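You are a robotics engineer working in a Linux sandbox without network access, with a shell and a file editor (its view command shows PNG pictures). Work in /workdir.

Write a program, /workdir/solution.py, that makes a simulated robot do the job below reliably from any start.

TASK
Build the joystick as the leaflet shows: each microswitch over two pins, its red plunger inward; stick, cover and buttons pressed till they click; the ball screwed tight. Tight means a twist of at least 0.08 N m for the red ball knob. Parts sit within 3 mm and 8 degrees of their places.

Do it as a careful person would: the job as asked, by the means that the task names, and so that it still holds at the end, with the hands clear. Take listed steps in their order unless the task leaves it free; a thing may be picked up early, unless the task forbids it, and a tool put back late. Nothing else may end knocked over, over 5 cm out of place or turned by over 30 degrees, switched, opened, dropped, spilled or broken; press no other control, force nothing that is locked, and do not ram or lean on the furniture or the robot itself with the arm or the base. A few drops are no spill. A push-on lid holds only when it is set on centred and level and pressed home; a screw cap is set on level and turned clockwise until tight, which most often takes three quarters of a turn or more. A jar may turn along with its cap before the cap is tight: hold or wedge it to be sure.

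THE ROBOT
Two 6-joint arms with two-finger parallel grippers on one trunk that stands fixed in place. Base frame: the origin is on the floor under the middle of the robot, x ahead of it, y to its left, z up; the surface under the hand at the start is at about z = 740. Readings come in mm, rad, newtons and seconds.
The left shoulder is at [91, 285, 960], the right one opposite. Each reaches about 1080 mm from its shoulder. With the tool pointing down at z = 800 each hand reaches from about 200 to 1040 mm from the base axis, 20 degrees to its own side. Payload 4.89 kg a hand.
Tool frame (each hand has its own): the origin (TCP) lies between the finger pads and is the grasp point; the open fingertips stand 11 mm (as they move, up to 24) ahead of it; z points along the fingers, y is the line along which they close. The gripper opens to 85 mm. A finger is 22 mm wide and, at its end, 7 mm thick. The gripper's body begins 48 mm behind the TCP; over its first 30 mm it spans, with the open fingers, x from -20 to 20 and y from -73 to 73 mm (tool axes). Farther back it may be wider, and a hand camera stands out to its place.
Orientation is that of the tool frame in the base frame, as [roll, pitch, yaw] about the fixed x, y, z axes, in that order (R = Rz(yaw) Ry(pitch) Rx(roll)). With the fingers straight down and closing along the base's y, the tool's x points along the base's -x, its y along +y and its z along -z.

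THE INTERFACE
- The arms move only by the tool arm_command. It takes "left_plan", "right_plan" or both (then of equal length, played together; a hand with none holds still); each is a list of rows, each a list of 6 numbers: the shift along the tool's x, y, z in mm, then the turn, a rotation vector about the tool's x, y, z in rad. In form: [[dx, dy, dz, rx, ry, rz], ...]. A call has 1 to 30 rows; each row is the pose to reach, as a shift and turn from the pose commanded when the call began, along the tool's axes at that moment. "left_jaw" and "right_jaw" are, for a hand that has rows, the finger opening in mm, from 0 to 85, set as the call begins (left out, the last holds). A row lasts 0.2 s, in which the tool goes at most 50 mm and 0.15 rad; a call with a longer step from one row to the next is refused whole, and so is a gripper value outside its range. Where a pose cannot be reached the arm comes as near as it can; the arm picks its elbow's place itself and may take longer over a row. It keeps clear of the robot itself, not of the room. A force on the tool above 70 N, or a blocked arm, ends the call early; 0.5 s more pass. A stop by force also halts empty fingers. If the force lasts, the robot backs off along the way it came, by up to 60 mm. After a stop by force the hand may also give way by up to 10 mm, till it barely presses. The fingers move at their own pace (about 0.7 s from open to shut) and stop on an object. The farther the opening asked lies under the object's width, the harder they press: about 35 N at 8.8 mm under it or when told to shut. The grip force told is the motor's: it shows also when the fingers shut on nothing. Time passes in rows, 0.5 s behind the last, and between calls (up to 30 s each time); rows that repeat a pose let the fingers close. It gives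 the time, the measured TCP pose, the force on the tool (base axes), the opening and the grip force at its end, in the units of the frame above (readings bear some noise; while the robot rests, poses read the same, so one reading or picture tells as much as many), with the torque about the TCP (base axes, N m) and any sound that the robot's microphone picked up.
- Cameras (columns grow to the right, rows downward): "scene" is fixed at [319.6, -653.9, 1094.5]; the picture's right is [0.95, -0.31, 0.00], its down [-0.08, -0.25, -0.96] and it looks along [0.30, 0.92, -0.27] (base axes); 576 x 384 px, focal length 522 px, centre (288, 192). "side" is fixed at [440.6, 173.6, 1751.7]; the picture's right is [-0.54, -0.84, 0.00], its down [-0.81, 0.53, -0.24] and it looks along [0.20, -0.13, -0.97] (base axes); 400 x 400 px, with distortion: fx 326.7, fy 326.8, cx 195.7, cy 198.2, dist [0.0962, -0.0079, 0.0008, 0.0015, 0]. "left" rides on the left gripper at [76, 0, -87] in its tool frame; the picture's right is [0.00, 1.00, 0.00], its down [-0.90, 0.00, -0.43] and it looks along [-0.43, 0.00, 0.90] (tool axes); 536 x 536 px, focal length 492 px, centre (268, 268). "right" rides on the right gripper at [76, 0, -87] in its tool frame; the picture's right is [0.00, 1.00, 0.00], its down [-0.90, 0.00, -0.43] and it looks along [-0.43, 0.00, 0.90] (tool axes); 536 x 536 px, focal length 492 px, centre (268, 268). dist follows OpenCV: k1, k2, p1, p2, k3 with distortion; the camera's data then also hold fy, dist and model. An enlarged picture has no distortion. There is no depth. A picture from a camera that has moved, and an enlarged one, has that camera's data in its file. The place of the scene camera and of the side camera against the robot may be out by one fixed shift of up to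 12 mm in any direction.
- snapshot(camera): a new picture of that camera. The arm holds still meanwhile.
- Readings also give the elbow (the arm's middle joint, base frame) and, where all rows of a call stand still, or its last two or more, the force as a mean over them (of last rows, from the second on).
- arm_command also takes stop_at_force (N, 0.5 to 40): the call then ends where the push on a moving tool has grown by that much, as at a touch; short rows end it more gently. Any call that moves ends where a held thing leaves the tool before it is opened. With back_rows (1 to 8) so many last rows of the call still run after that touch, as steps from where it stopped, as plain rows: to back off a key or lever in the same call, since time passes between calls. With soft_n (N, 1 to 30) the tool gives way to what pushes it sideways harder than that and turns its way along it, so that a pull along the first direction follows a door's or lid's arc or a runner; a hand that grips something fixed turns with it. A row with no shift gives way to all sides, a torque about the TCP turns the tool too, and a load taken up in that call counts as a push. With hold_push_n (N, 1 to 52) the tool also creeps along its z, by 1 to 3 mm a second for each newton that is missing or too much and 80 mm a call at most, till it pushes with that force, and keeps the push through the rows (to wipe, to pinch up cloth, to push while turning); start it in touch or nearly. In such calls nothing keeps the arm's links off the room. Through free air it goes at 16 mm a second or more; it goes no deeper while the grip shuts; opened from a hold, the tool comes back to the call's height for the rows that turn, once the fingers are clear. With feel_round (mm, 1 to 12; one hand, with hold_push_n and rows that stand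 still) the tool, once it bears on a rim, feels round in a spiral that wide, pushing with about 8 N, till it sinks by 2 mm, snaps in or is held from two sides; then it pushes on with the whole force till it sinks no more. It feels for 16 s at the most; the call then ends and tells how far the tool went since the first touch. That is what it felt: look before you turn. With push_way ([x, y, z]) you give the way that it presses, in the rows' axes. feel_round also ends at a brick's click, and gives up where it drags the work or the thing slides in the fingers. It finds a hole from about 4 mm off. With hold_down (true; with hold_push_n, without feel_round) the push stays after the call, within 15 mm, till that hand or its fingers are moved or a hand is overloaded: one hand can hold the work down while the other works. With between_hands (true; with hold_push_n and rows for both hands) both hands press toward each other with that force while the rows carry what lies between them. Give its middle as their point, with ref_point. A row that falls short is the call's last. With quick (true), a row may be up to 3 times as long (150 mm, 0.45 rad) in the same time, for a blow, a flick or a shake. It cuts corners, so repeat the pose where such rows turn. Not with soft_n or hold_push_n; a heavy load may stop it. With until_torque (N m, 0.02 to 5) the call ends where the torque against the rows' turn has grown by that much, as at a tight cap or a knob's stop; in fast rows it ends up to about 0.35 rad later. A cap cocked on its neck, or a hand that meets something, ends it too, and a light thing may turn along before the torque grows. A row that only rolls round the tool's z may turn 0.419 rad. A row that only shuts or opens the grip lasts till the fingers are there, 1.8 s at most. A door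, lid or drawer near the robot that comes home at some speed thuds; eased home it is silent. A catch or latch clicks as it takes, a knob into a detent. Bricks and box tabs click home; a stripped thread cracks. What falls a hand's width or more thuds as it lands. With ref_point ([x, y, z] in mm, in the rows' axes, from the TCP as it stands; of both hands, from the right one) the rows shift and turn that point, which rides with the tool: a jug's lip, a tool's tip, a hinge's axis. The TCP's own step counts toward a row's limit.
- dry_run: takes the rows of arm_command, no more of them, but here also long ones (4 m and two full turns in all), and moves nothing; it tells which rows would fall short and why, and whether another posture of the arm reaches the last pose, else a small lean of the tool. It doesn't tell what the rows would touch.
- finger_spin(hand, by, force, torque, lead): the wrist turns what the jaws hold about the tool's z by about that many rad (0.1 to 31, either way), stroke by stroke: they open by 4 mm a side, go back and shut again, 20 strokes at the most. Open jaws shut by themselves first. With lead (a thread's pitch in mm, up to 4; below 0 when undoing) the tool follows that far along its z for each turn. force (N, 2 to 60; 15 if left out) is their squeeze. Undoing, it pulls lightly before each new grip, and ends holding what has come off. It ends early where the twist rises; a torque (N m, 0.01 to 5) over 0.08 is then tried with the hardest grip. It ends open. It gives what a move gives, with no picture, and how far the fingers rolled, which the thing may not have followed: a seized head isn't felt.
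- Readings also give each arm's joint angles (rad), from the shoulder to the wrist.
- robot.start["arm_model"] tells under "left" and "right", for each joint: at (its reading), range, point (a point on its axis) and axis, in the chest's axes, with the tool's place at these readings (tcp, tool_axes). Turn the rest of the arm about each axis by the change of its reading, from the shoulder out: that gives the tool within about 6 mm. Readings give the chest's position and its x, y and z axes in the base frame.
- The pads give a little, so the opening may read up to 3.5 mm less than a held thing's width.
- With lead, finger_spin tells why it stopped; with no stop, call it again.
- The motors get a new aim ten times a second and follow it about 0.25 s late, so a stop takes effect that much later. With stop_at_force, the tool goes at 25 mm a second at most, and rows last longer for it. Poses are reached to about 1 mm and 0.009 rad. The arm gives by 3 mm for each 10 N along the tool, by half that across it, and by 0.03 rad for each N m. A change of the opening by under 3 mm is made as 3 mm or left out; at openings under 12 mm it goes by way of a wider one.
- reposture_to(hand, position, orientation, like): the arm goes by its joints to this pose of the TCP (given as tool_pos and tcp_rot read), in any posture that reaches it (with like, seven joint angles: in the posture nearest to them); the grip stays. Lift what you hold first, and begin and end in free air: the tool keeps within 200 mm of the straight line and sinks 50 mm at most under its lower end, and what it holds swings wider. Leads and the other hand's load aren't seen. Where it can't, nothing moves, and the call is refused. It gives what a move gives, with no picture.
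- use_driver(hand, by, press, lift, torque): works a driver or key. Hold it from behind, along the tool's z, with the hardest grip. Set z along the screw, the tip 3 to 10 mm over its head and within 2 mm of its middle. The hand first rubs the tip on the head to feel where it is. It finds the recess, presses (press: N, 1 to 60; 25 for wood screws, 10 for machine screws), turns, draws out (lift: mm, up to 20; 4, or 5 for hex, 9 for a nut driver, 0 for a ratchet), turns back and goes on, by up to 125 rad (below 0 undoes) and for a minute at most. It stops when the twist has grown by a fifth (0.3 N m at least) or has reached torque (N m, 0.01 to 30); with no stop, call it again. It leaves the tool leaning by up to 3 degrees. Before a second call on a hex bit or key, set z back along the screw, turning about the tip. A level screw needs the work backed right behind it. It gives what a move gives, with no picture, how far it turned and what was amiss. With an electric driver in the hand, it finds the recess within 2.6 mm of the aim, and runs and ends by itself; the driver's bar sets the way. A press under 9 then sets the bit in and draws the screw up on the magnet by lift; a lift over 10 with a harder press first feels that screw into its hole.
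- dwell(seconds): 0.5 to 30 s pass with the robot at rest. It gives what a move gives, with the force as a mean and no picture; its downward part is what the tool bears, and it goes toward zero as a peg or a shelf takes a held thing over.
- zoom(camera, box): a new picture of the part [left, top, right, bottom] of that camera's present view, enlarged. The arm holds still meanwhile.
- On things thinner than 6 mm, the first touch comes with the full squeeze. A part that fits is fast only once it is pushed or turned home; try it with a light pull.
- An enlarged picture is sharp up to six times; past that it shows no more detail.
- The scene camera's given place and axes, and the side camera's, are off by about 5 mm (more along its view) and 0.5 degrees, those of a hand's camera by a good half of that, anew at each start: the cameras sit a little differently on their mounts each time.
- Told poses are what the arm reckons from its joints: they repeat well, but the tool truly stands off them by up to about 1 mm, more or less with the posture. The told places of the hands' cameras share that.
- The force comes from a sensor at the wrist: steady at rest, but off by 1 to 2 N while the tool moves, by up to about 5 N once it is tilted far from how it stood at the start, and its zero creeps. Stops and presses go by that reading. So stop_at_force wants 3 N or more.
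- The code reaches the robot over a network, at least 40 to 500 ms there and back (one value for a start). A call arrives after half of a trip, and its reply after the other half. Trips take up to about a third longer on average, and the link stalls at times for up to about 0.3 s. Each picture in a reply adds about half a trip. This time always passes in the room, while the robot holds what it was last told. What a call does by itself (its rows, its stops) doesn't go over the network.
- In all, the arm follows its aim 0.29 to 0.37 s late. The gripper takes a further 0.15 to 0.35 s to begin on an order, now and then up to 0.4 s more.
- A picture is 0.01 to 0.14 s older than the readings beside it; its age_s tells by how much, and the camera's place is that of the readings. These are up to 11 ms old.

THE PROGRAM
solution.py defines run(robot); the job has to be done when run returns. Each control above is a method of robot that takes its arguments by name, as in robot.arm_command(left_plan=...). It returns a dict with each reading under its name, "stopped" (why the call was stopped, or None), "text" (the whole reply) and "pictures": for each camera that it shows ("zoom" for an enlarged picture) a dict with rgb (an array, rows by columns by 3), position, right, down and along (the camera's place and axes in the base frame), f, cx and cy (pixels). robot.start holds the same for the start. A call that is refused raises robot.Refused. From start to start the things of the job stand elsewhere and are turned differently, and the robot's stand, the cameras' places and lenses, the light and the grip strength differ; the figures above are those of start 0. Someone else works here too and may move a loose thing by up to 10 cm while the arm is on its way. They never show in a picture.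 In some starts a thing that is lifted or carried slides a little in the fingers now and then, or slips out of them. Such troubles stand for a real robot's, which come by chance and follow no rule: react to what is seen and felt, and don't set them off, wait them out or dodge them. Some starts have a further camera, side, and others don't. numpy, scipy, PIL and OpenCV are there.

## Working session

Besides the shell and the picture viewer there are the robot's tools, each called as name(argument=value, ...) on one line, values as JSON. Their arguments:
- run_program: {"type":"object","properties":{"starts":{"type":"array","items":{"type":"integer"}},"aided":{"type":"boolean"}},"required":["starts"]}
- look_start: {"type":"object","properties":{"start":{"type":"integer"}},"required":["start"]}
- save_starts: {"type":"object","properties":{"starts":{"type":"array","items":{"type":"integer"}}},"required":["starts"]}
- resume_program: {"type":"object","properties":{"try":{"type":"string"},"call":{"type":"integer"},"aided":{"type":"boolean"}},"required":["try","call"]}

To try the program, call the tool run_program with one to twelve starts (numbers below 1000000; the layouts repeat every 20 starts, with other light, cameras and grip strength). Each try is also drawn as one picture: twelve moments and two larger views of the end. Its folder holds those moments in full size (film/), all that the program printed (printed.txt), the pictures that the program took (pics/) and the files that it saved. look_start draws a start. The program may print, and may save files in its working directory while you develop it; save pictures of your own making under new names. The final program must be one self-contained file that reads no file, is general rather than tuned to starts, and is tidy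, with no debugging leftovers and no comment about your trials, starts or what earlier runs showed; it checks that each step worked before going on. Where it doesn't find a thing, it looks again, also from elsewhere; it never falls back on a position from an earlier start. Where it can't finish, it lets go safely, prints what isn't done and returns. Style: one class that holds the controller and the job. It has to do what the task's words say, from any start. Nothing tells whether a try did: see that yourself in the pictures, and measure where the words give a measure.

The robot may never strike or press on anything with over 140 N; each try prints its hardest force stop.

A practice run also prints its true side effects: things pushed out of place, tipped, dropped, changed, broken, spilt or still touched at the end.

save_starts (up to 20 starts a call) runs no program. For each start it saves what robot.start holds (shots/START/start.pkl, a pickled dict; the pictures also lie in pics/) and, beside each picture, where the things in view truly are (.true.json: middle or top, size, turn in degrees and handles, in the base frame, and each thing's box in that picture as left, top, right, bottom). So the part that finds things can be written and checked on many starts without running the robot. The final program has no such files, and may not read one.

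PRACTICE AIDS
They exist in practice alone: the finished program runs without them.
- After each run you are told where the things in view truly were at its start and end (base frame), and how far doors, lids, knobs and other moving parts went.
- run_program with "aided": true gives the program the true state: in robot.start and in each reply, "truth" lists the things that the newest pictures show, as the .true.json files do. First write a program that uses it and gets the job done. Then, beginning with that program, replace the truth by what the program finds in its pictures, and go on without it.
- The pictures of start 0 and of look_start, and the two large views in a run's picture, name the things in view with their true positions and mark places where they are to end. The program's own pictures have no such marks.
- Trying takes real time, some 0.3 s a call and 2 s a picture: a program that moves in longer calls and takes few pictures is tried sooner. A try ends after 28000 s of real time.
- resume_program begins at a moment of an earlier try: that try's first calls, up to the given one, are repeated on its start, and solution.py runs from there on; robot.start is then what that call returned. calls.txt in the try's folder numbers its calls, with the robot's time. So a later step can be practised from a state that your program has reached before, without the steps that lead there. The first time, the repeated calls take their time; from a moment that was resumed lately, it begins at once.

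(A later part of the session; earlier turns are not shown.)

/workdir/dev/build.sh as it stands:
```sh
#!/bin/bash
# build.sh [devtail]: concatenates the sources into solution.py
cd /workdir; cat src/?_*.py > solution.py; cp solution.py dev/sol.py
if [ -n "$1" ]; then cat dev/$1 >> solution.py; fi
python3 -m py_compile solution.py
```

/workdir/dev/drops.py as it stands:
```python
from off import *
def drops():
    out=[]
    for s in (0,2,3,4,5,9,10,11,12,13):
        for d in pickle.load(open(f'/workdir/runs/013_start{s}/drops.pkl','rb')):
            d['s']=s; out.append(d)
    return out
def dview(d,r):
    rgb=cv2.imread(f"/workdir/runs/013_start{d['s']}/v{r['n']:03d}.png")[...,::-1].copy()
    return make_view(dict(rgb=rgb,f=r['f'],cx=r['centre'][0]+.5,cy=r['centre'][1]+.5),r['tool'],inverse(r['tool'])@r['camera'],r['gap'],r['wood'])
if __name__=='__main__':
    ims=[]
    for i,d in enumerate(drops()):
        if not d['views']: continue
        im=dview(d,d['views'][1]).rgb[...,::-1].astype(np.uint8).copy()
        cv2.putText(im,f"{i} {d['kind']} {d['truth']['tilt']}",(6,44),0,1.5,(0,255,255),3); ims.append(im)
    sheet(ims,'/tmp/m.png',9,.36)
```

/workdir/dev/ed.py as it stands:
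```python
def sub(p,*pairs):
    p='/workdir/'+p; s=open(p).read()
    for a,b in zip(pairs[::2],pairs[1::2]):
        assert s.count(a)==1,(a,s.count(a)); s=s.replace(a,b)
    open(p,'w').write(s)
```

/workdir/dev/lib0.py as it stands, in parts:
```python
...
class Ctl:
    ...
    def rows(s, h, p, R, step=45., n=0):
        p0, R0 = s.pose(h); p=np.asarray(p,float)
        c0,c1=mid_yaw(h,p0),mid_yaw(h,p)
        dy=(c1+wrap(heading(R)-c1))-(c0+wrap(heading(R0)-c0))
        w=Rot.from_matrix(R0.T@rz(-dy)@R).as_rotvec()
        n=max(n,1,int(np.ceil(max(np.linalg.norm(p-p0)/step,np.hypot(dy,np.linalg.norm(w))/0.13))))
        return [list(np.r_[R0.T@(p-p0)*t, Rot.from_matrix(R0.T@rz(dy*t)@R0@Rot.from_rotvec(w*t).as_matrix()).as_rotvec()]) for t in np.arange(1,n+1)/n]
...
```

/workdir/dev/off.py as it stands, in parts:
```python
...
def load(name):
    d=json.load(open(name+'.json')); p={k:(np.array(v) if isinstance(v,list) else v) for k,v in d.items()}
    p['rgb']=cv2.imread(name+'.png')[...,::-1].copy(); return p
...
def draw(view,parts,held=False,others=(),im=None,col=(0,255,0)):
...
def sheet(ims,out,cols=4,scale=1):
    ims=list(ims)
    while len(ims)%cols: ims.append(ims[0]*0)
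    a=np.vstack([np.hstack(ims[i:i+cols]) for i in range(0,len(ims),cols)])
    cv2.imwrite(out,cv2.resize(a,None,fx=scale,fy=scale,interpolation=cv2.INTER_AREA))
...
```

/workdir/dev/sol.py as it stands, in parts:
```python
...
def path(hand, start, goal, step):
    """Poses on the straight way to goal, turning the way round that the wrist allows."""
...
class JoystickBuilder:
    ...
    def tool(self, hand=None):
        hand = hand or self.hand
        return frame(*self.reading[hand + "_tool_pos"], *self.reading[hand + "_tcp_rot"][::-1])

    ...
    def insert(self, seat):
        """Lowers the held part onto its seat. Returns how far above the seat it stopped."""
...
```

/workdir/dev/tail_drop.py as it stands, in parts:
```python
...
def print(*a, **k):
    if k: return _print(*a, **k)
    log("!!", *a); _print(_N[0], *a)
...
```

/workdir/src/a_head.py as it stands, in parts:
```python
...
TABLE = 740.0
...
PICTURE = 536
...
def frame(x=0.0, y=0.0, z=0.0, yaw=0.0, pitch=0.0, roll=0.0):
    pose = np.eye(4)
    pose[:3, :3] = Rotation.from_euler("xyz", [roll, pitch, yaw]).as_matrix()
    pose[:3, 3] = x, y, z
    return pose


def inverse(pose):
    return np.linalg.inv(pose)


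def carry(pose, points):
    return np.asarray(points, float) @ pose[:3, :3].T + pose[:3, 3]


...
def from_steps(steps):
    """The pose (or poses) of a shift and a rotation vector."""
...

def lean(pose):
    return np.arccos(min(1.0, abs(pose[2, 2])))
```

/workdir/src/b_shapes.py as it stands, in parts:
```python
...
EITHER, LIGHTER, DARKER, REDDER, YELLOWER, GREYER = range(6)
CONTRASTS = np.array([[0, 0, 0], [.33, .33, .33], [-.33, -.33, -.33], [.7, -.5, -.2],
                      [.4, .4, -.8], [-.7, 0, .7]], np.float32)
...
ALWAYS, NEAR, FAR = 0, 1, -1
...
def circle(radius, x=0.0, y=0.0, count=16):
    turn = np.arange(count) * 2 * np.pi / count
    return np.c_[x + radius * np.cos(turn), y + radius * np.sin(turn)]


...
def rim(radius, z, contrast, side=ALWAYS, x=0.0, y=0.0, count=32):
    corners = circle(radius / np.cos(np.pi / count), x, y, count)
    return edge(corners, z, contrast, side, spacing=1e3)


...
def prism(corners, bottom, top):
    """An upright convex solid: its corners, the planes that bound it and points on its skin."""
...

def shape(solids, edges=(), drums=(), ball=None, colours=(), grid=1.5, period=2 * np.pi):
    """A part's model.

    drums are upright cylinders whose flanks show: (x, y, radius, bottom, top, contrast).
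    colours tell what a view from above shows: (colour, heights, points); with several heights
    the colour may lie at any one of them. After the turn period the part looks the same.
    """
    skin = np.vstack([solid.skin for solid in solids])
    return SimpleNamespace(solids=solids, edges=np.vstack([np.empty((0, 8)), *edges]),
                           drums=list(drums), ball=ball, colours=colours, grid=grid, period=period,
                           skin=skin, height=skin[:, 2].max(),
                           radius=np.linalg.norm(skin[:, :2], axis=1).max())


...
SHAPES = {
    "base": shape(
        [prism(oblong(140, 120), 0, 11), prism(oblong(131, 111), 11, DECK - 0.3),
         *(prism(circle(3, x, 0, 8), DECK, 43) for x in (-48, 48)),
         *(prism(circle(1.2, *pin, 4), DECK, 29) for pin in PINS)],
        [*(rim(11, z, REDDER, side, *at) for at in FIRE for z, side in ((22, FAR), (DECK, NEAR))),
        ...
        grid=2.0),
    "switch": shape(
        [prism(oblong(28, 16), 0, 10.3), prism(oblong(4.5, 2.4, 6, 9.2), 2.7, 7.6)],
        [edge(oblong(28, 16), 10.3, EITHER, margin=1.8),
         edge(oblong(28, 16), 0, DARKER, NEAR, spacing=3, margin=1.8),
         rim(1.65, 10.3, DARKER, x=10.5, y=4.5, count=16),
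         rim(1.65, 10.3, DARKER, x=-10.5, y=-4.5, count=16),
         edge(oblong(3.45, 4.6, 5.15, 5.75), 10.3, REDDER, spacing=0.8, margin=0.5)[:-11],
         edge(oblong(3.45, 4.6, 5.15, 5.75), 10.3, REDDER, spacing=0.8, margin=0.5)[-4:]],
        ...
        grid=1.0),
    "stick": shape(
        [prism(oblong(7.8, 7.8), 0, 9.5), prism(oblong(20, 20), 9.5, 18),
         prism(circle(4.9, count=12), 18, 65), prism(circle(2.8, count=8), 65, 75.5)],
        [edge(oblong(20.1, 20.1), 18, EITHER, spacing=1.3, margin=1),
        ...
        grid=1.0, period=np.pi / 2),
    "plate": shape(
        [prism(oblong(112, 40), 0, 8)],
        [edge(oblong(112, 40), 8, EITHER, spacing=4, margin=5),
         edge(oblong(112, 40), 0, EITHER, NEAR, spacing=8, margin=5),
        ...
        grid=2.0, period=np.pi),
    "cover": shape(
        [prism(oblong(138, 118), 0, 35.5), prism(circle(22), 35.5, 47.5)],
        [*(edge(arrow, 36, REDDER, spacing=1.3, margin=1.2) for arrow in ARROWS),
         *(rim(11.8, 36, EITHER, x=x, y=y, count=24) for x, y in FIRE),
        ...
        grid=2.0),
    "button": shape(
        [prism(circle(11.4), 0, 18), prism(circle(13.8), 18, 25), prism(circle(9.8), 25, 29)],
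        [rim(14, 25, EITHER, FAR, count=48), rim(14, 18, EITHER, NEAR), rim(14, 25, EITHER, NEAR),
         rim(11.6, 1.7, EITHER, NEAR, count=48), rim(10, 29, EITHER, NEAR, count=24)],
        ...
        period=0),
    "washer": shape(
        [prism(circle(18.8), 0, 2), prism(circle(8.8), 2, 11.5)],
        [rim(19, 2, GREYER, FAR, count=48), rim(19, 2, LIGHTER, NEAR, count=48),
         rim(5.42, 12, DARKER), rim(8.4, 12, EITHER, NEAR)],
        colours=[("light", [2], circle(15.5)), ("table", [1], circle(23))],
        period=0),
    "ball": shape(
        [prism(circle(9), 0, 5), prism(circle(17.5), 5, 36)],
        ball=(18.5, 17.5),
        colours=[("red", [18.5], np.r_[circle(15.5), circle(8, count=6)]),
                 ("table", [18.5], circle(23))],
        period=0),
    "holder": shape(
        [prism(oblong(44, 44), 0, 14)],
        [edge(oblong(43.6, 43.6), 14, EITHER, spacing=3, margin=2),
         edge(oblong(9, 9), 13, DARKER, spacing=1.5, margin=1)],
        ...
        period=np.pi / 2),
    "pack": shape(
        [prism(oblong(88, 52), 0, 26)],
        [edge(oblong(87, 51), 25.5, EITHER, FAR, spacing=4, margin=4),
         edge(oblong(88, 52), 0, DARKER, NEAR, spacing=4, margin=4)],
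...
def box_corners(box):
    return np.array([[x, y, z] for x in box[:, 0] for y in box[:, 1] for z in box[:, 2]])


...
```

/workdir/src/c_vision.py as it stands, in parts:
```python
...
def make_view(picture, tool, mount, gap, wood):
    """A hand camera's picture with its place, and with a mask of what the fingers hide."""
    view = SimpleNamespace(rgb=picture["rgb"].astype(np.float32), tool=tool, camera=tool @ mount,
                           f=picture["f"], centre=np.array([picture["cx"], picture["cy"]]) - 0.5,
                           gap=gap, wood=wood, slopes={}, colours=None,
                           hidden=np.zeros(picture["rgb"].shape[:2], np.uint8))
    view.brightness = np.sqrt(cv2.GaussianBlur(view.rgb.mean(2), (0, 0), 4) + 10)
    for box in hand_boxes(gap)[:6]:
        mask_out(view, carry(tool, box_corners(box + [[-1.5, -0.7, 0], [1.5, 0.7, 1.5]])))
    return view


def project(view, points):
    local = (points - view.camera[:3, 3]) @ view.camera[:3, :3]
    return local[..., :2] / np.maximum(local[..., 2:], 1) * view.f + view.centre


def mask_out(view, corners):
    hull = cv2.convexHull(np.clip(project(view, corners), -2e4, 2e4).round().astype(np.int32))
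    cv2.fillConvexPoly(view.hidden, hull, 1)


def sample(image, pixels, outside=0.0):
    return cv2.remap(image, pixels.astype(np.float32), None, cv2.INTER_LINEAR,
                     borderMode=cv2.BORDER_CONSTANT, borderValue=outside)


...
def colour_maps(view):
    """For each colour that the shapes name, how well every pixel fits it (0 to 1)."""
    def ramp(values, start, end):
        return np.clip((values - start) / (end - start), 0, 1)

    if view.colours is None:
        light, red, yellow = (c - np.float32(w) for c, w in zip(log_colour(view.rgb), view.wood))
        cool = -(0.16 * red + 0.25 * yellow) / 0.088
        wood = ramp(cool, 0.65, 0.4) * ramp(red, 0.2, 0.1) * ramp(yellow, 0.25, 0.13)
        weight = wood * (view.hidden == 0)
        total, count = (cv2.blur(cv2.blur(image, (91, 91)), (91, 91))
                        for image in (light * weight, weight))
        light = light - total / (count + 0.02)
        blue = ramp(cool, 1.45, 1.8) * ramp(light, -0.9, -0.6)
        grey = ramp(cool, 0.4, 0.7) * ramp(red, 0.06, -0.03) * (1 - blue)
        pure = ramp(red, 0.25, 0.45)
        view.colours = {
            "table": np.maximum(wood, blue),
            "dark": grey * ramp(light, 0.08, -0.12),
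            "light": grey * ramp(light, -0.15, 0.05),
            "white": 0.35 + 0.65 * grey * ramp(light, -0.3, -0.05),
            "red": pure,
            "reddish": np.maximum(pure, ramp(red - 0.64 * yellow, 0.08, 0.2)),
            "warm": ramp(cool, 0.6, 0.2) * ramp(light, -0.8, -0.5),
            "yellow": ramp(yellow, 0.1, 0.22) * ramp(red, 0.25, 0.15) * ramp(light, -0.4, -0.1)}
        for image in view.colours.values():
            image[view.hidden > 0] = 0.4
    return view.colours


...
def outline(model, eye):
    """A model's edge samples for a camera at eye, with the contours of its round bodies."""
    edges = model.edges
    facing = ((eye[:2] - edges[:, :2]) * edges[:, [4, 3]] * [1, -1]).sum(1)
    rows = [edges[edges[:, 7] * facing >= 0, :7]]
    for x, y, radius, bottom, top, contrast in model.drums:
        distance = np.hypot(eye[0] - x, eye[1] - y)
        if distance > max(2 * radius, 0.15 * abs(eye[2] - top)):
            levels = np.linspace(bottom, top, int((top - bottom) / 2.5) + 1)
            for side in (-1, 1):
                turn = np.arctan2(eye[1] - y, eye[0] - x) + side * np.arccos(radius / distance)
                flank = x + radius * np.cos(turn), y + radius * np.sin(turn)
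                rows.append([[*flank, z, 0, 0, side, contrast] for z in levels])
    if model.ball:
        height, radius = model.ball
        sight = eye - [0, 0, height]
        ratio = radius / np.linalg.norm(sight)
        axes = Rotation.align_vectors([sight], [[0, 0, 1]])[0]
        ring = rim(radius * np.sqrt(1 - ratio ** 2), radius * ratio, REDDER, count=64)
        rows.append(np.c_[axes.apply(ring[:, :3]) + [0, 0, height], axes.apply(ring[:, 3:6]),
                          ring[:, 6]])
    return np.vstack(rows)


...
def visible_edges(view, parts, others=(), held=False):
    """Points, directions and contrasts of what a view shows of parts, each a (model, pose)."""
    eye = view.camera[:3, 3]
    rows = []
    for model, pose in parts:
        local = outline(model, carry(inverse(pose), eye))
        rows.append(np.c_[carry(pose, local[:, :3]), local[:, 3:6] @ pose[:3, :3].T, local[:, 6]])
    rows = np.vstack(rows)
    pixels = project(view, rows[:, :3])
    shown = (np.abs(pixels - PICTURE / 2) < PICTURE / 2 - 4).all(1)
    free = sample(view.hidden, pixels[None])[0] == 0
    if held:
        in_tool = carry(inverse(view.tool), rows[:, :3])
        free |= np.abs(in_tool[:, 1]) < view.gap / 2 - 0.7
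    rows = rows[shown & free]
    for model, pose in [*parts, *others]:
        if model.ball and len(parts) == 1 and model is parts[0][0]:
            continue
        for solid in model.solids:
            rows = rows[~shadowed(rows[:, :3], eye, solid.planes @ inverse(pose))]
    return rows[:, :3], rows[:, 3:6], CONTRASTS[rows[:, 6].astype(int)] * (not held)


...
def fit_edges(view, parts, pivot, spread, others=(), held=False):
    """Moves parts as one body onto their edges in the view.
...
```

View /tmp/m.png

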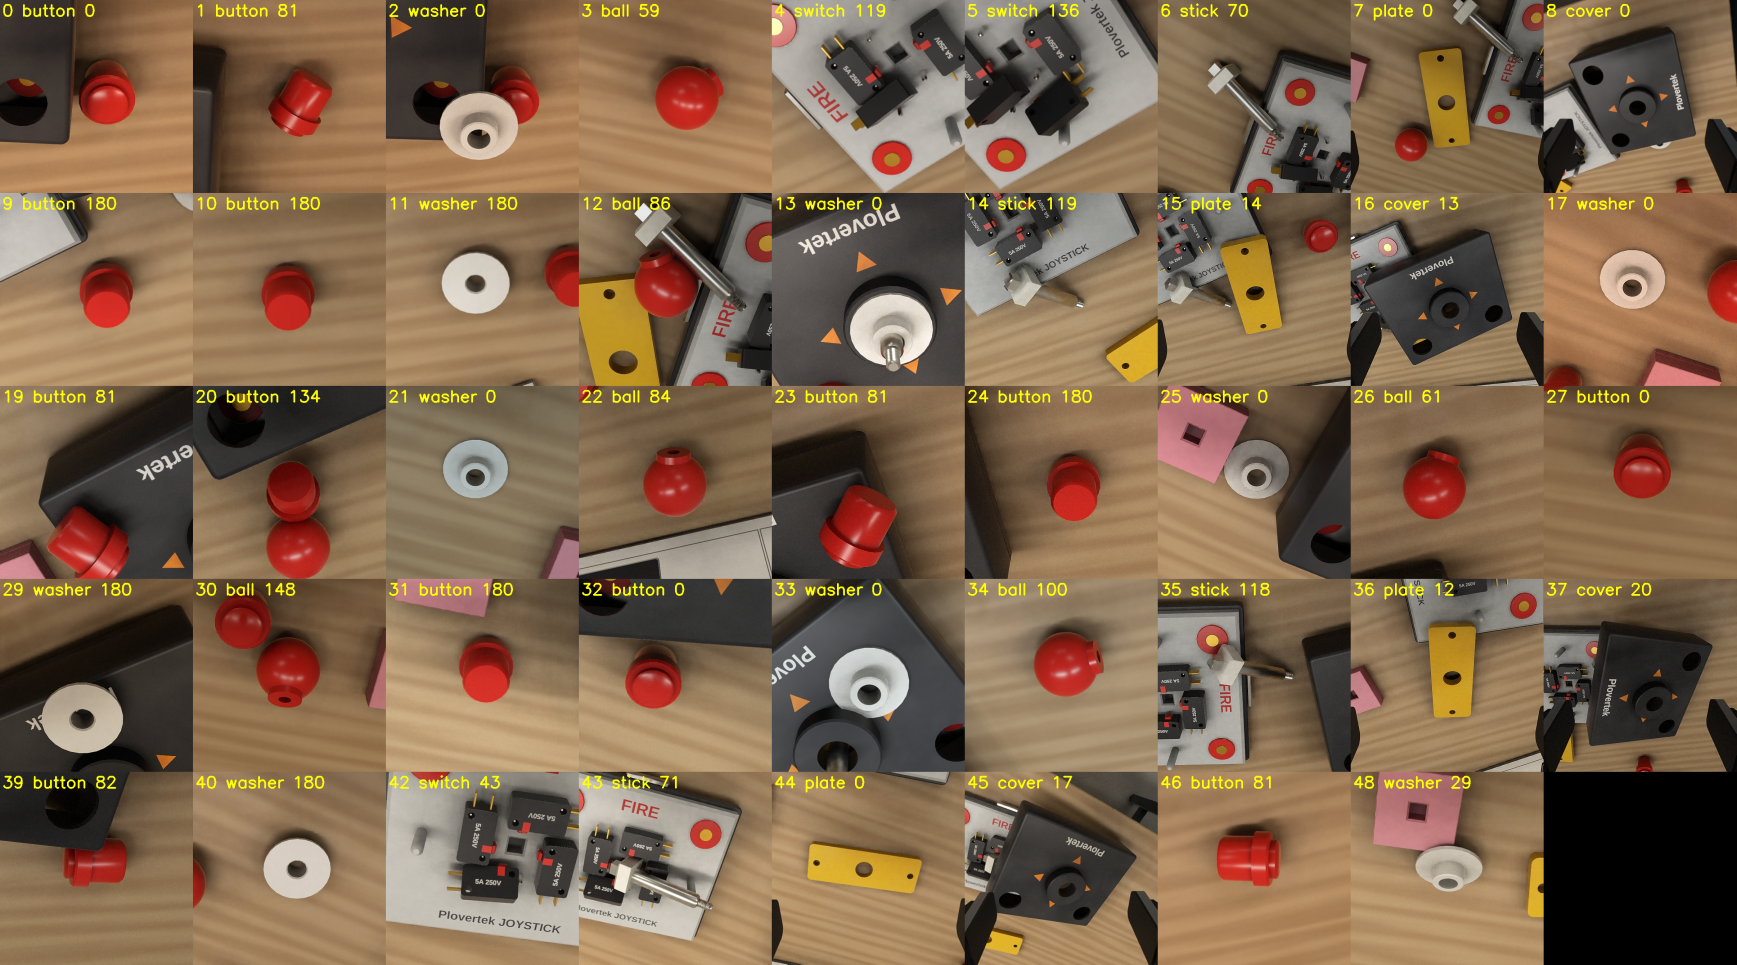

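```bash
cd /workdir; python3 - <<'E'
import sys; sys.path.insert(0,'dev')
from ed import sub
sub('src/b_shapes.py',
'''def shape(solids, edges=(), drums=(), ball=None, colours=(), grid=1.5, period=2 * np.pi):
    """A part's model.

    drums are upright cylinders whose flanks show: (x, y, radius, bottom, top, contrast).
    colours tell what a view from above shows: (colour, heights, points); with several heights
    the colour may lie at any one of them. After the turn period the part looks the same.
    """
    skin = np.vstack([solid.skin for solid in solids])
    return SimpleNamespace(solids=solids, edges=np.vstack([np.empty((0, 8)), *edges]),
                           drums=list(drums), ball=ball, colours=colours, grid=grid, period=period,
                           skin=skin, height=skin[:, 2].max(),
                           radius=np.linalg.norm(skin[:, :2], axis=1).max())
''','''def sphere(height, radius):
    """A ball that only shows and takes up room: it hides no edges."""
    level = np.linspace(-1, 1, 150)
    turn = 2.4 * np.arange(150)
    ring = np.sqrt(1 - level ** 2)
    points = radius * np.c_[ring * np.cos(turn), ring * np.sin(turn), level] + [0, 0, height]
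    sides = points[::3] - [0, 0, height]
    planes = np.c_[sides / radius, -sides[:, 2] * height / radius - 0.92 * radius]
    return SimpleNamespace(corners=points, planes=planes, skin=points)


def shape(tint, solids, edges=(), drums=(), ball=None, colours=(), grid=1.5, period=2 * np.pi):
    """A part's model; tint is its main colour.

    drums are upright cylinders whose flanks show: (x, y, radius, bottom, top, contrast).
    colours tell what a view from above shows: (colour, heights, points); with several heights
    the colour may lie at any one of them. After the turn period the part looks the same.
    """
    solids = solids + ([sphere(*ball)] if ball else [])
    skin = np.vstack([solid.skin for solid in solids])
    return SimpleNamespace(tint=tint, solids=solids, edges=np.vstack(edges), drums=drums,
                           ball=ball, colours=colours, grid=grid, period=period, skin=skin,
                           height=skin[:, 2].max(),
                           radius=np.linalg.norm(skin[:, :2], axis=1).max())
''',
'"""A ball that only shows and takes up room: it hides no edges."""','"""A round solid, given as prism gives an upright one."""',
'''"base": shape(
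        [''','''"base": shape(
        "light",
        [''',
'''"switch": shape(
        [''','''"switch": shape(
        "dark",
        [''',
'''"stick": shape(
        [''','''"stick": shape(
        "steel",
        [''',
'''"plate": shape(
        [''','''"plate": shape(
        "yellow",
        [''',
'''"cover": shape(
        [''','''"cover": shape(
        "dark",
        [''',
'''"button": shape(
        [''','''"button": shape(
        "red",
        [''',
'''"washer": shape(
        [''','''"washer": shape(
        "light",
        [''',
'''"holder": shape(
        [''','''"holder": shape(
        "red",
        [''',
'''"pack": shape(
        [''','''"pack": shape(
        "dark",
        [''',
'''"ball": shape(
        [prism(circle(9), 0, 5), prism(circle(17.5), 5, 36)],
''','''"ball": shape(
        "red",
        [prism(circle(8.8), 0, 4)],
        [rim(9, 0, EITHER, NEAR), rim(3.2, 0, EITHER, count=12)],
''',
'rim(5.42, 12, DARKER), rim(8.4, 12, EITHER, NEAR)]','rim(5.42, 12, DARKER), rim(8.4, 12, EITHER, NEAR), rim(5.42, 0, EITHER, count=48)]',
'''         rim(1.65, 10.3, DARKER, x=10.5, y=4.5, count=16),
         rim(1.65, 10.3, DARKER, x=-10.5, y=-4.5, count=16),
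''','''         *(rim(1.65, z, DARKER, x=10.5 * side, y=4.5 * side, count=16)
           for z in (0, 10.3) for side in (-1, 1)),
''')
sub('src/c_vision.py',
'''    rows = [edges[edges[:, 7] * facing >= 0, :7]]
''','''    rows = [edges[(edges[:, 7] * facing >= 0) | (eye[2] < edges[:, 2]), :7]]
''',
'''        if distance > max(2 * radius, 0.15 * abs(eye[2] - top)):''','''        if distance > max(2 * radius, 0.15 * abs(eye[2] - top)):''',
'''        if model.ball and len(parts) == 1 and model is parts[0][0]:
            continue
''','',
'''    return rows[:, :3], rows[:, 3:6], CONTRASTS[rows[:, 6].astype(int)] * (not held)''',
'''    usual = not held and lean(parts[0][1]) < 0.3
    return rows[:, :3], rows[:, 3:6], CONTRASTS[rows[:, 6].astype(int)] * usual''',
'''            "yellow": ramp''','''            "steel": np.maximum(1 - wood, ramp(streaks, 0.1, 0.25)),
            "yellow": ramp''',
'''        pure = ramp(red, 0.25, 0.45)
''','''        pure = ramp(red, 0.25, 0.45)
        streaks = cv2.morphologyEx(light, cv2.MORPH_GRADIENT, np.ones((5, 5)))
''')
sub('src/a_head.py','''def lean(pose):
    return np.arccos(min(1.0, abs(pose[2, 2])))''','''def lean(pose):
    """The angle between a pose's z axis and straight up."""
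    return np.arccos(np.clip(pose[2, 2], -1, 1))''')
open('src/c_w_stray.py','w').write('')
import os; os.remove('src/c_w_stray.py')
open('src/c_vision.py','a').write('''

# ---------------------------------------------------------------- parts that lie anyhow

def evidence(view, kind, known):
    """For each pixel, how far it speaks for (above 0) or against a stray part of this kind."""
    tint = SHAPES[kind].tint
    mute = view.hidden.copy()
    for model, pose in known:
        if tint in (model.tint, "steel"):
            for solid in model.solids:
                mask_out(mute, project(view, carry(pose, solid.corners)))
    mute = cv2.dilate(mute, np.ones((5, 5)))
    return np.where(mute, -0.1, colour_maps(view)[tint] - 0.5).astype(np.float32)


def silhouette_gain(views, layers, model, poses):
    """For each pose, the evidence that the model's silhouettes take in."""
    gain = np.zeros(len(poses))
    for view, layer in zip(views, layers):
        scale = len(layer) / PICTURE
        outlines = [project(view, solid.corners @ poses[:, :3, :3].transpose(0, 2, 1)
                            + poses[:, None, :3, 3]) for solid in model.solids]
        for number, hulls in enumerate(zip(*outlines)):
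            mask = np.zeros(layer.shape, np.uint8)
            for pixels in hulls:
                mask_out(mask, (pixels + 0.5) * scale - 0.5)
            gain[number] += cv2.mean(layer, mask)[0] * cv2.countNonZero(mask)
    return gain


def fit_stray(views, kind, place, known):
    """The pose of a part that lies anyhow near a place, from several views, and its support."""
    model = SHAPES[kind]
    random = np.random.default_rng(0)
    layers = [evidence(view, kind, known) for view in views]
    small = [cv2.resize(layer, None, fx=1 / 3, fy=1 / 3, interpolation=cv2.INTER_AREA)
             for layer in layers]
    middle = frame(z=model.middle)

    def improve(poses, widths, keep):
        for width in widths:
            spread = width * np.array([5, 5, 5, .35, .35, .35]) * (np.arange(30) > 0)[:, None]
            steps = random.normal(size=(len(poses), 30, 6)) * spread
            trials = (poses[:, None] @ middle @ from_steps(steps) @ inverse(middle))
            trials = trials.reshape(-1, 4, 4)
            lowest = (trials[:, 2, :3] @ model.skin.T).min(1) + trials[:, 2, 3]
            trials[:, 2, 3] += np.maximum(0, TABLE - lowest)
            gain = silhouette_gain(views, small, model, trials).reshape(-1, 30)
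            poses = trials[gain.argmax(1) + 30 * np.arange(len(poses))]
        order = np.argsort(-gain.max(1))[:keep]
        return poses[order], gain.max(1)[order]

    spots = [*place, TABLE] + random.uniform([-40, -40, 3], [40, 40, 85], (100, 200, 3))
    weight = sum(sample(cv2.blur(layer, (25, 25)), project(view, spots))
                 for view, layer in zip(views, layers))
    spots = spots.reshape(-1, 3)[np.argsort(-weight.ravel())[:300]].repeat(8, 0)
    turns = Rotation.random(len(spots), random).as_rotvec()
    poses = from_steps(np.c_[spots, turns]) @ inverse(middle)
    poses = poses[np.argsort(-silhouette_gain(views, small, model, poses))[:30]]
    poses, _ = improve(poses, (1, 0.7, 0.5), 10)
    poses, _ = improve(poses, (0.7, 0.5, 0.3, 0.2, 0.1), 1)

    # Turned over, a part may cast much the same silhouettes; its edges tell the difference.
    flips = from_steps(np.c_[np.zeros((4, 3)), np.pi * np.eye(4, 3)])
    poses, gains = improve(poses @ middle @ flips @ inverse(middle),
                           (0.5, 0.3, 0.2, 0.15, 0.1, 0.07, 0.05), 4)
    supports = np.array([np.mean([fit_edges(view, [(model, pose)], pose @ middle,
                                            [0.5, 0.5, 0.5, 0.03, 0.03, 0.03], known)[1]
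                                  for view in views]) for pose in poses])
    best = np.argmax(supports + 3 * gains / (abs(gains[0]) + 1))
    return poses[best], supports[best]
''')
sub('src/c_vision.py','''def mask_out(view, corners):
    hull = cv2.convexHull(np.clip(project(view, corners), -2e4, 2e4).round().astype(np.int32))
    cv2.fillConvexPoly(view.hidden, hull, 1)''','''def mask_out(mask, pixels):
    hull = cv2.convexHull((16 * pixels.clip(-2e4, 2e4)).astype(np.int32))
    cv2.fillConvexPoly(mask, hull, 1, shift=4)''',
'''        mask_out(view, carry(tool, box_corners(box + [[-1.5, -0.7, 0], [1.5, 0.7, 1.5]])))''',
'''        corners = box_corners(box + [[-1.5, -0.7, 0], [1.5, 0.7, 1.5]])
        mask_out(view.hidden, project(view, carry(tool, corners)))''',
'middle = frame(z=model.middle)','middle = frame(z=1 if kind == "washer" else model.height / 2)')
E
dev/build.sh; cat > dev/t2.py <<'E'
from drops import *
import sys
from multiprocessing import Pool
D=drops()
def known_of(i):
    d=D[i]; K=[(SHAPES['base'],d['base'])]+[(SHAPES[k],d['base']@s) for k,s in d['built']]+[(SHAPES[k],p) for k,p in d['loose']]
    return K+[(SHAPES[D[j]['kind']],RES[j]) for j in range(i) if D[j]['s']==d['s'] and j in RES]
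try: RES=pickle.load(open('/tmp/res.pkl','rb'))
except: RES={}
def one(i):
    d=D[i]; V=[dview(d,r) for r in d['views']]; t0=time.time(); K=known_of(i)
    place=(V[1].tool@frame(-40))[:2,3]
    P,s=fit_stray(V,d['kind'],place,K); m=SHAPES[d['kind']]
    sk=carry(P,m.skin); c=carry(P,[0,0,m.height/2])
    v=V[1]; im=draw(v,[(m,P)],others=K); mask=np.zeros((536,536),np.uint8)
    for so in m.solids: mask_out(mask,project(v,carry(P,so.corners)))
    cv2.drawContours(im,cv2.findContours(mask,0,1)[0],-1,(255,0,255),2)
    return i,P,f"{i} {d['kind']} tilt {np.degrees(lean(P)):.0f}/{d['truth']['tilt']} d {(c-d['truth']['centre']).round(0).tolist()} low {sk[:,2].min()-740:.1f} sup {s:.2f} {time.time()-t0:.0f}s",im
if __name__=='__main__':
    sel=[i for i,d in enumerate(D) if d['views'] and (len(sys.argv)<2 or d['kind'] in sys.argv or str(i) in sys.argv)]
    R=Pool(2).map(one,sel)
    for i,P,t,im in R: print(t); RES[i]=P; cv2.putText(im,str(i),(6,44),0,1.5,(0,255,255),3)
    pickle.dump(RES,open('/tmp/res.pkl','wb')); n=len(R); c=min(n,5 if n<16 else 9)
    sheet([r[3] for r in R],'/tmp/m.png',c,min(1,3.2/c))
E
cd dev; export OMP_NUM_THREADS=1; python3 t2.py >/dev/null; python3 t2.py | paste - - | cut -c1-150
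```

```text
multiprocessing.pool.RemoteTraceback: 
"""
Traceback (most recent call last):
  File "/workdir/dev/t2.py", line 13, in one
    P,s=fit_stray(V,d['kind'],place,K); m=SHAPES[d['kind']]
        ~~~~~~~~~^^^^^^^^^^^^^^^^^^^^^
  File "/workdir/dev/sol.py", line 673, in fit_stray
    poses, _ = improve(poses, (1, 0.7, 0.5), 10)
               ~~~~~~~^^^^^^^^^^^^^^^^^^^^^^^^^^
  File "/workdir/dev/sol.py", line 657, in improve
    trials = (poses[:, None] @ middle @ from_steps(steps) @ inverse(middle))
                                        ~~~~~~~~~~^^^^^^^
  File "/workdir/dev/sol.py", line 46, in from_steps
    pose[..., :3, :3] = Rotation.from_rotvec(steps[..., 3:]).as_matrix()
                        ~~~~~~~~~~~~~~~~~~~~^^^^^^^^^^^^^^^^
  File "scipy/spatial/transform/_rotation.pyx", line 1280, in scipy.spatial.transform._rotation.Rotation.from_rotvec
ValueError: Expected `rot_vec` to have shape (3,) or (N, 3), got (30, 30, 3)
"""

The above exception was the direct cause of the following exception:

Traceback (most recent call last):
  File "/workdir/dev/t2.py", line 21, in <module>
    R=Pool(2).map(one,sel)
ValueError: Expected `rot_vec` to have shape (3,) or (N, 3), got (30, 30, 3)
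multiprocessing.pool.RemoteTraceback: 
"""
Traceback (most recent call last):
  File "/workdir/dev/t2.py", line 13, in one
    P,s=fit_stray(V,d['kind'],place,K); m=SHAPES[d['kind']]
        ~~~~~~~~~^^^^^^^^^^^^^^^^^^^^^
  File "/workdir/dev/sol.py", line 673, in fit_stray
    poses, _ = improve(poses, (1, 0.7, 0.5), 10)
               ~~~~~~~^^^^^^^^^^^^^^^^^^^^^^^^^^
  File "/workdir/dev/sol.py", line 657, in improve
    trials = (poses[:, None] @ middle @ from_steps(steps) @ inverse(middle))
                                        ~~~~~~~~~~^^^^^^^
  File "/workdir/dev/sol.py", line 46, in from_steps
    pose[..., :3, :3] = Rotation.from_rotvec(steps[..., 3:]).as_matrix()
                        ~~~~~~~~~~~~~~~~~~~~^^^^^^^^^^^^^^^^
  File "scipy/spatial/transform/_rotation.pyx", line 1280, in scipy.spatial.transform._rotation.Rotation.from_rotvec
ValueError: Expected `rot_vec` to have shape (3,) or (N, 3), got (30, 30, 3)
"""

The above exception was the direct cause of the following exception:

Traceback (most recent call last):
  File "/workdir/dev/t2.py", line 21, in <module>
    R=Pool(2).map(one,sel)
ValueError: Expected `rot_vec` to have shape (3,) or (N, 3), got (30, 30, 3)
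```

```bash
cd /workdir; python3 - <<'E'
import sys; sys.path.insert(0,'dev')
from ed import sub
sub('src/c_vision.py','''            trials = (poses[:, None] @ middle @ from_steps(steps) @ inverse(middle))
            trials = trials.reshape(-1, 4, 4)
''','''            trials = poses.repeat(30, 0) @ middle @ from_steps(np.vstack(steps)) @ inverse(middle)
''')
E
dev/build.sh; cd dev; export OMP_NUM_THREADS=1; python3 t2.py 2>&1 | tail -1; python3 t2.py 2>&1 | tail -48 | sed 's/\.0//g' | paste - - | cut -c1-150
```

```text
48 washer tilt 28/29 d [-1.0, 0.0, 0.0] low 0.2 sup 0.95 2s
0 button tilt 3/0 d [1, 1, 0] low 0 sup 0.91 2s	1 button tilt 79/81 d [0, 2, 1] low 0 sup 0.71 2s
2 washer tilt 1/0 d [1, 1, -0] low 47.7 sup 0.92 2s	3 ball tilt 57/59 d [1, 0, 0] low 0.1 sup 0.93 2s
4 switch tilt 143/119 d [-6, 10, -6] low 14.9 sup 0.27 2s	5 switch tilt 15/136 d [1, -4, -1] low 21.1 sup 0.31 2s
6 stick tilt 67/70 d [-0, -1, 1] low 0 sup 0.83 2s	7 plate tilt 178/0 d [1, -0, 2] low 0 sup 0.98 2s
8 cover tilt 84/0 d [-39, -3, 60] low 5 sup 0.20 2s	9 button tilt 179/180 d [-1, -1, -0] low 0 sup 0.73 2s
10 button tilt 180/180 d [-0, -1, -0] low 0 sup 0.75 2s	11 washer tilt 178/180 d [-0, -1, 1] low 0.6 sup 0.63 2s
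12 ball tilt 82/86 d [-0, -0, 1] low 0.4 sup 0.97 2s	13 washer tilt 113/0 d [37, -47, 17] low 67.5 sup 00 1s
14 stick tilt 118/119 d [-1, 0, -0] low 0 sup 0.61 2s	15 plate tilt 13/14 d [-1, 0, -0] low 0 sup 0.99 2s
16 cover tilt 89/13 d [-28, -6, 23] low 2.7 sup 0.28 2s	17 washer tilt 1/0 d [1, 0, 0] low 0 sup 10 2s
19 button tilt 81/81 d [-0, -0, -1] low 48.1 sup 0.72 2s	20 button tilt 136/134 d [1, -0, 0] low 0 sup 0.67 2s
21 washer tilt 2/0 d [1, -0, 0] low 0 sup 10 2s	22 ball tilt 86/84 d [1, -1, 1] low 0 sup 0.94 2s
23 button tilt 84/81 d [0, 0, -1] low 47.3 sup 0.73 2s	24 button tilt 179/180 d [-1, 0, -0] low 0 sup 0.79 2s
25 washer tilt 2/0 d [-0, -0, 1] low 0.6 sup 0.94 2s	26 ball tilt 60/61 d [-0, 1, 1] low 0 sup 0.96 2s
27 button tilt 4/0 d [-0, 0, 0] low 0.1 sup 0.96 2s	29 washer tilt 72/180 d [-10, -14, -19] low 15.7 sup 0.27 2s
30 ball tilt 0/148 d [-1, -0, 1] low 0.1 sup 0.83 2s	31 button tilt 178/180 d [1, 1, -0] low 0 sup 0.76 2s
32 button tilt 5/0 d [1, 0, 0] low 0 sup 0.93 2s	33 washer tilt 77/0 d [65, 18, 5] low 39.9 sup 00 1s
34 ball tilt 97/100 d [-1, -1, 0] low 0 sup 0.92 2s	35 stick tilt 120/118 d [1, 3, 1] low 0 sup 0.42 2s
36 plate tilt 12/12 d [-0, 1, -0] low 0 sup 10 2s	37 cover tilt 136/20 d [-14, -21, 12] low 0.5 sup 0.18 2s
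39 button tilt 82/82 d [-0, 1, 0] low 0 sup 0.70 2s	40 washer tilt 180/180 d [0, 1, 1] low 1.1 sup 0.66 3s
42 switch tilt 46/43 d [-0, 5, 0] low 19.1 sup 0.95 2s	43 stick tilt 159/71 d [26, -79, 34] low 39.2 sup 00 2s
44 plate tilt 162/0 d [-1, -0, 8] low 1.4 sup 0.68 3s	45 cover tilt 123/17 d [-6, -22, 35] low 7.8 sup 0.20 3s
46 button tilt 83/81 d [0, 0, 0] low 0 sup 0.74 3s	48 washer tilt 28/29 d [-1, 0, 0] low 0.2 sup 0.95 3s
```

```bash
cd /workdir/dev; cat > ev.py <<'E'
from t2 import *
ims=[]
for i in map(int,sys.argv[1:]):
    d=D[i]
    for r in d['views'][:3:2]:
        v=dview(d,r); e=evidence(v,d['kind'],known_of(i)); m=SHAPES[d['kind']]
        im=(v.rgb[...,::-1]*.7).astype(np.uint8).copy(); im[...,1]=np.clip(im[...,1]+250*np.maximum(e,0),0,255); im[...,0]=np.where(e==np.float32(-.1),220,im[...,0])
        mask=np.zeros((536,536),np.uint8)
        for so in m.solids: mask_out(mask,project(v,carry(RES[i],so.corners)))
        cv2.drawContours(im,cv2.findContours(mask,0,1)[0],-1,(255,0,255),2); cv2.putText(im,str(i),(6,44),0,1.5,(0,255,255),3); ims.append(im)
sheet(ims,'/tmp/m.png',6,.45)
E
python3 ev.py 4 5 8 13 29 30 37 43 44
```

```text
(no output)
```

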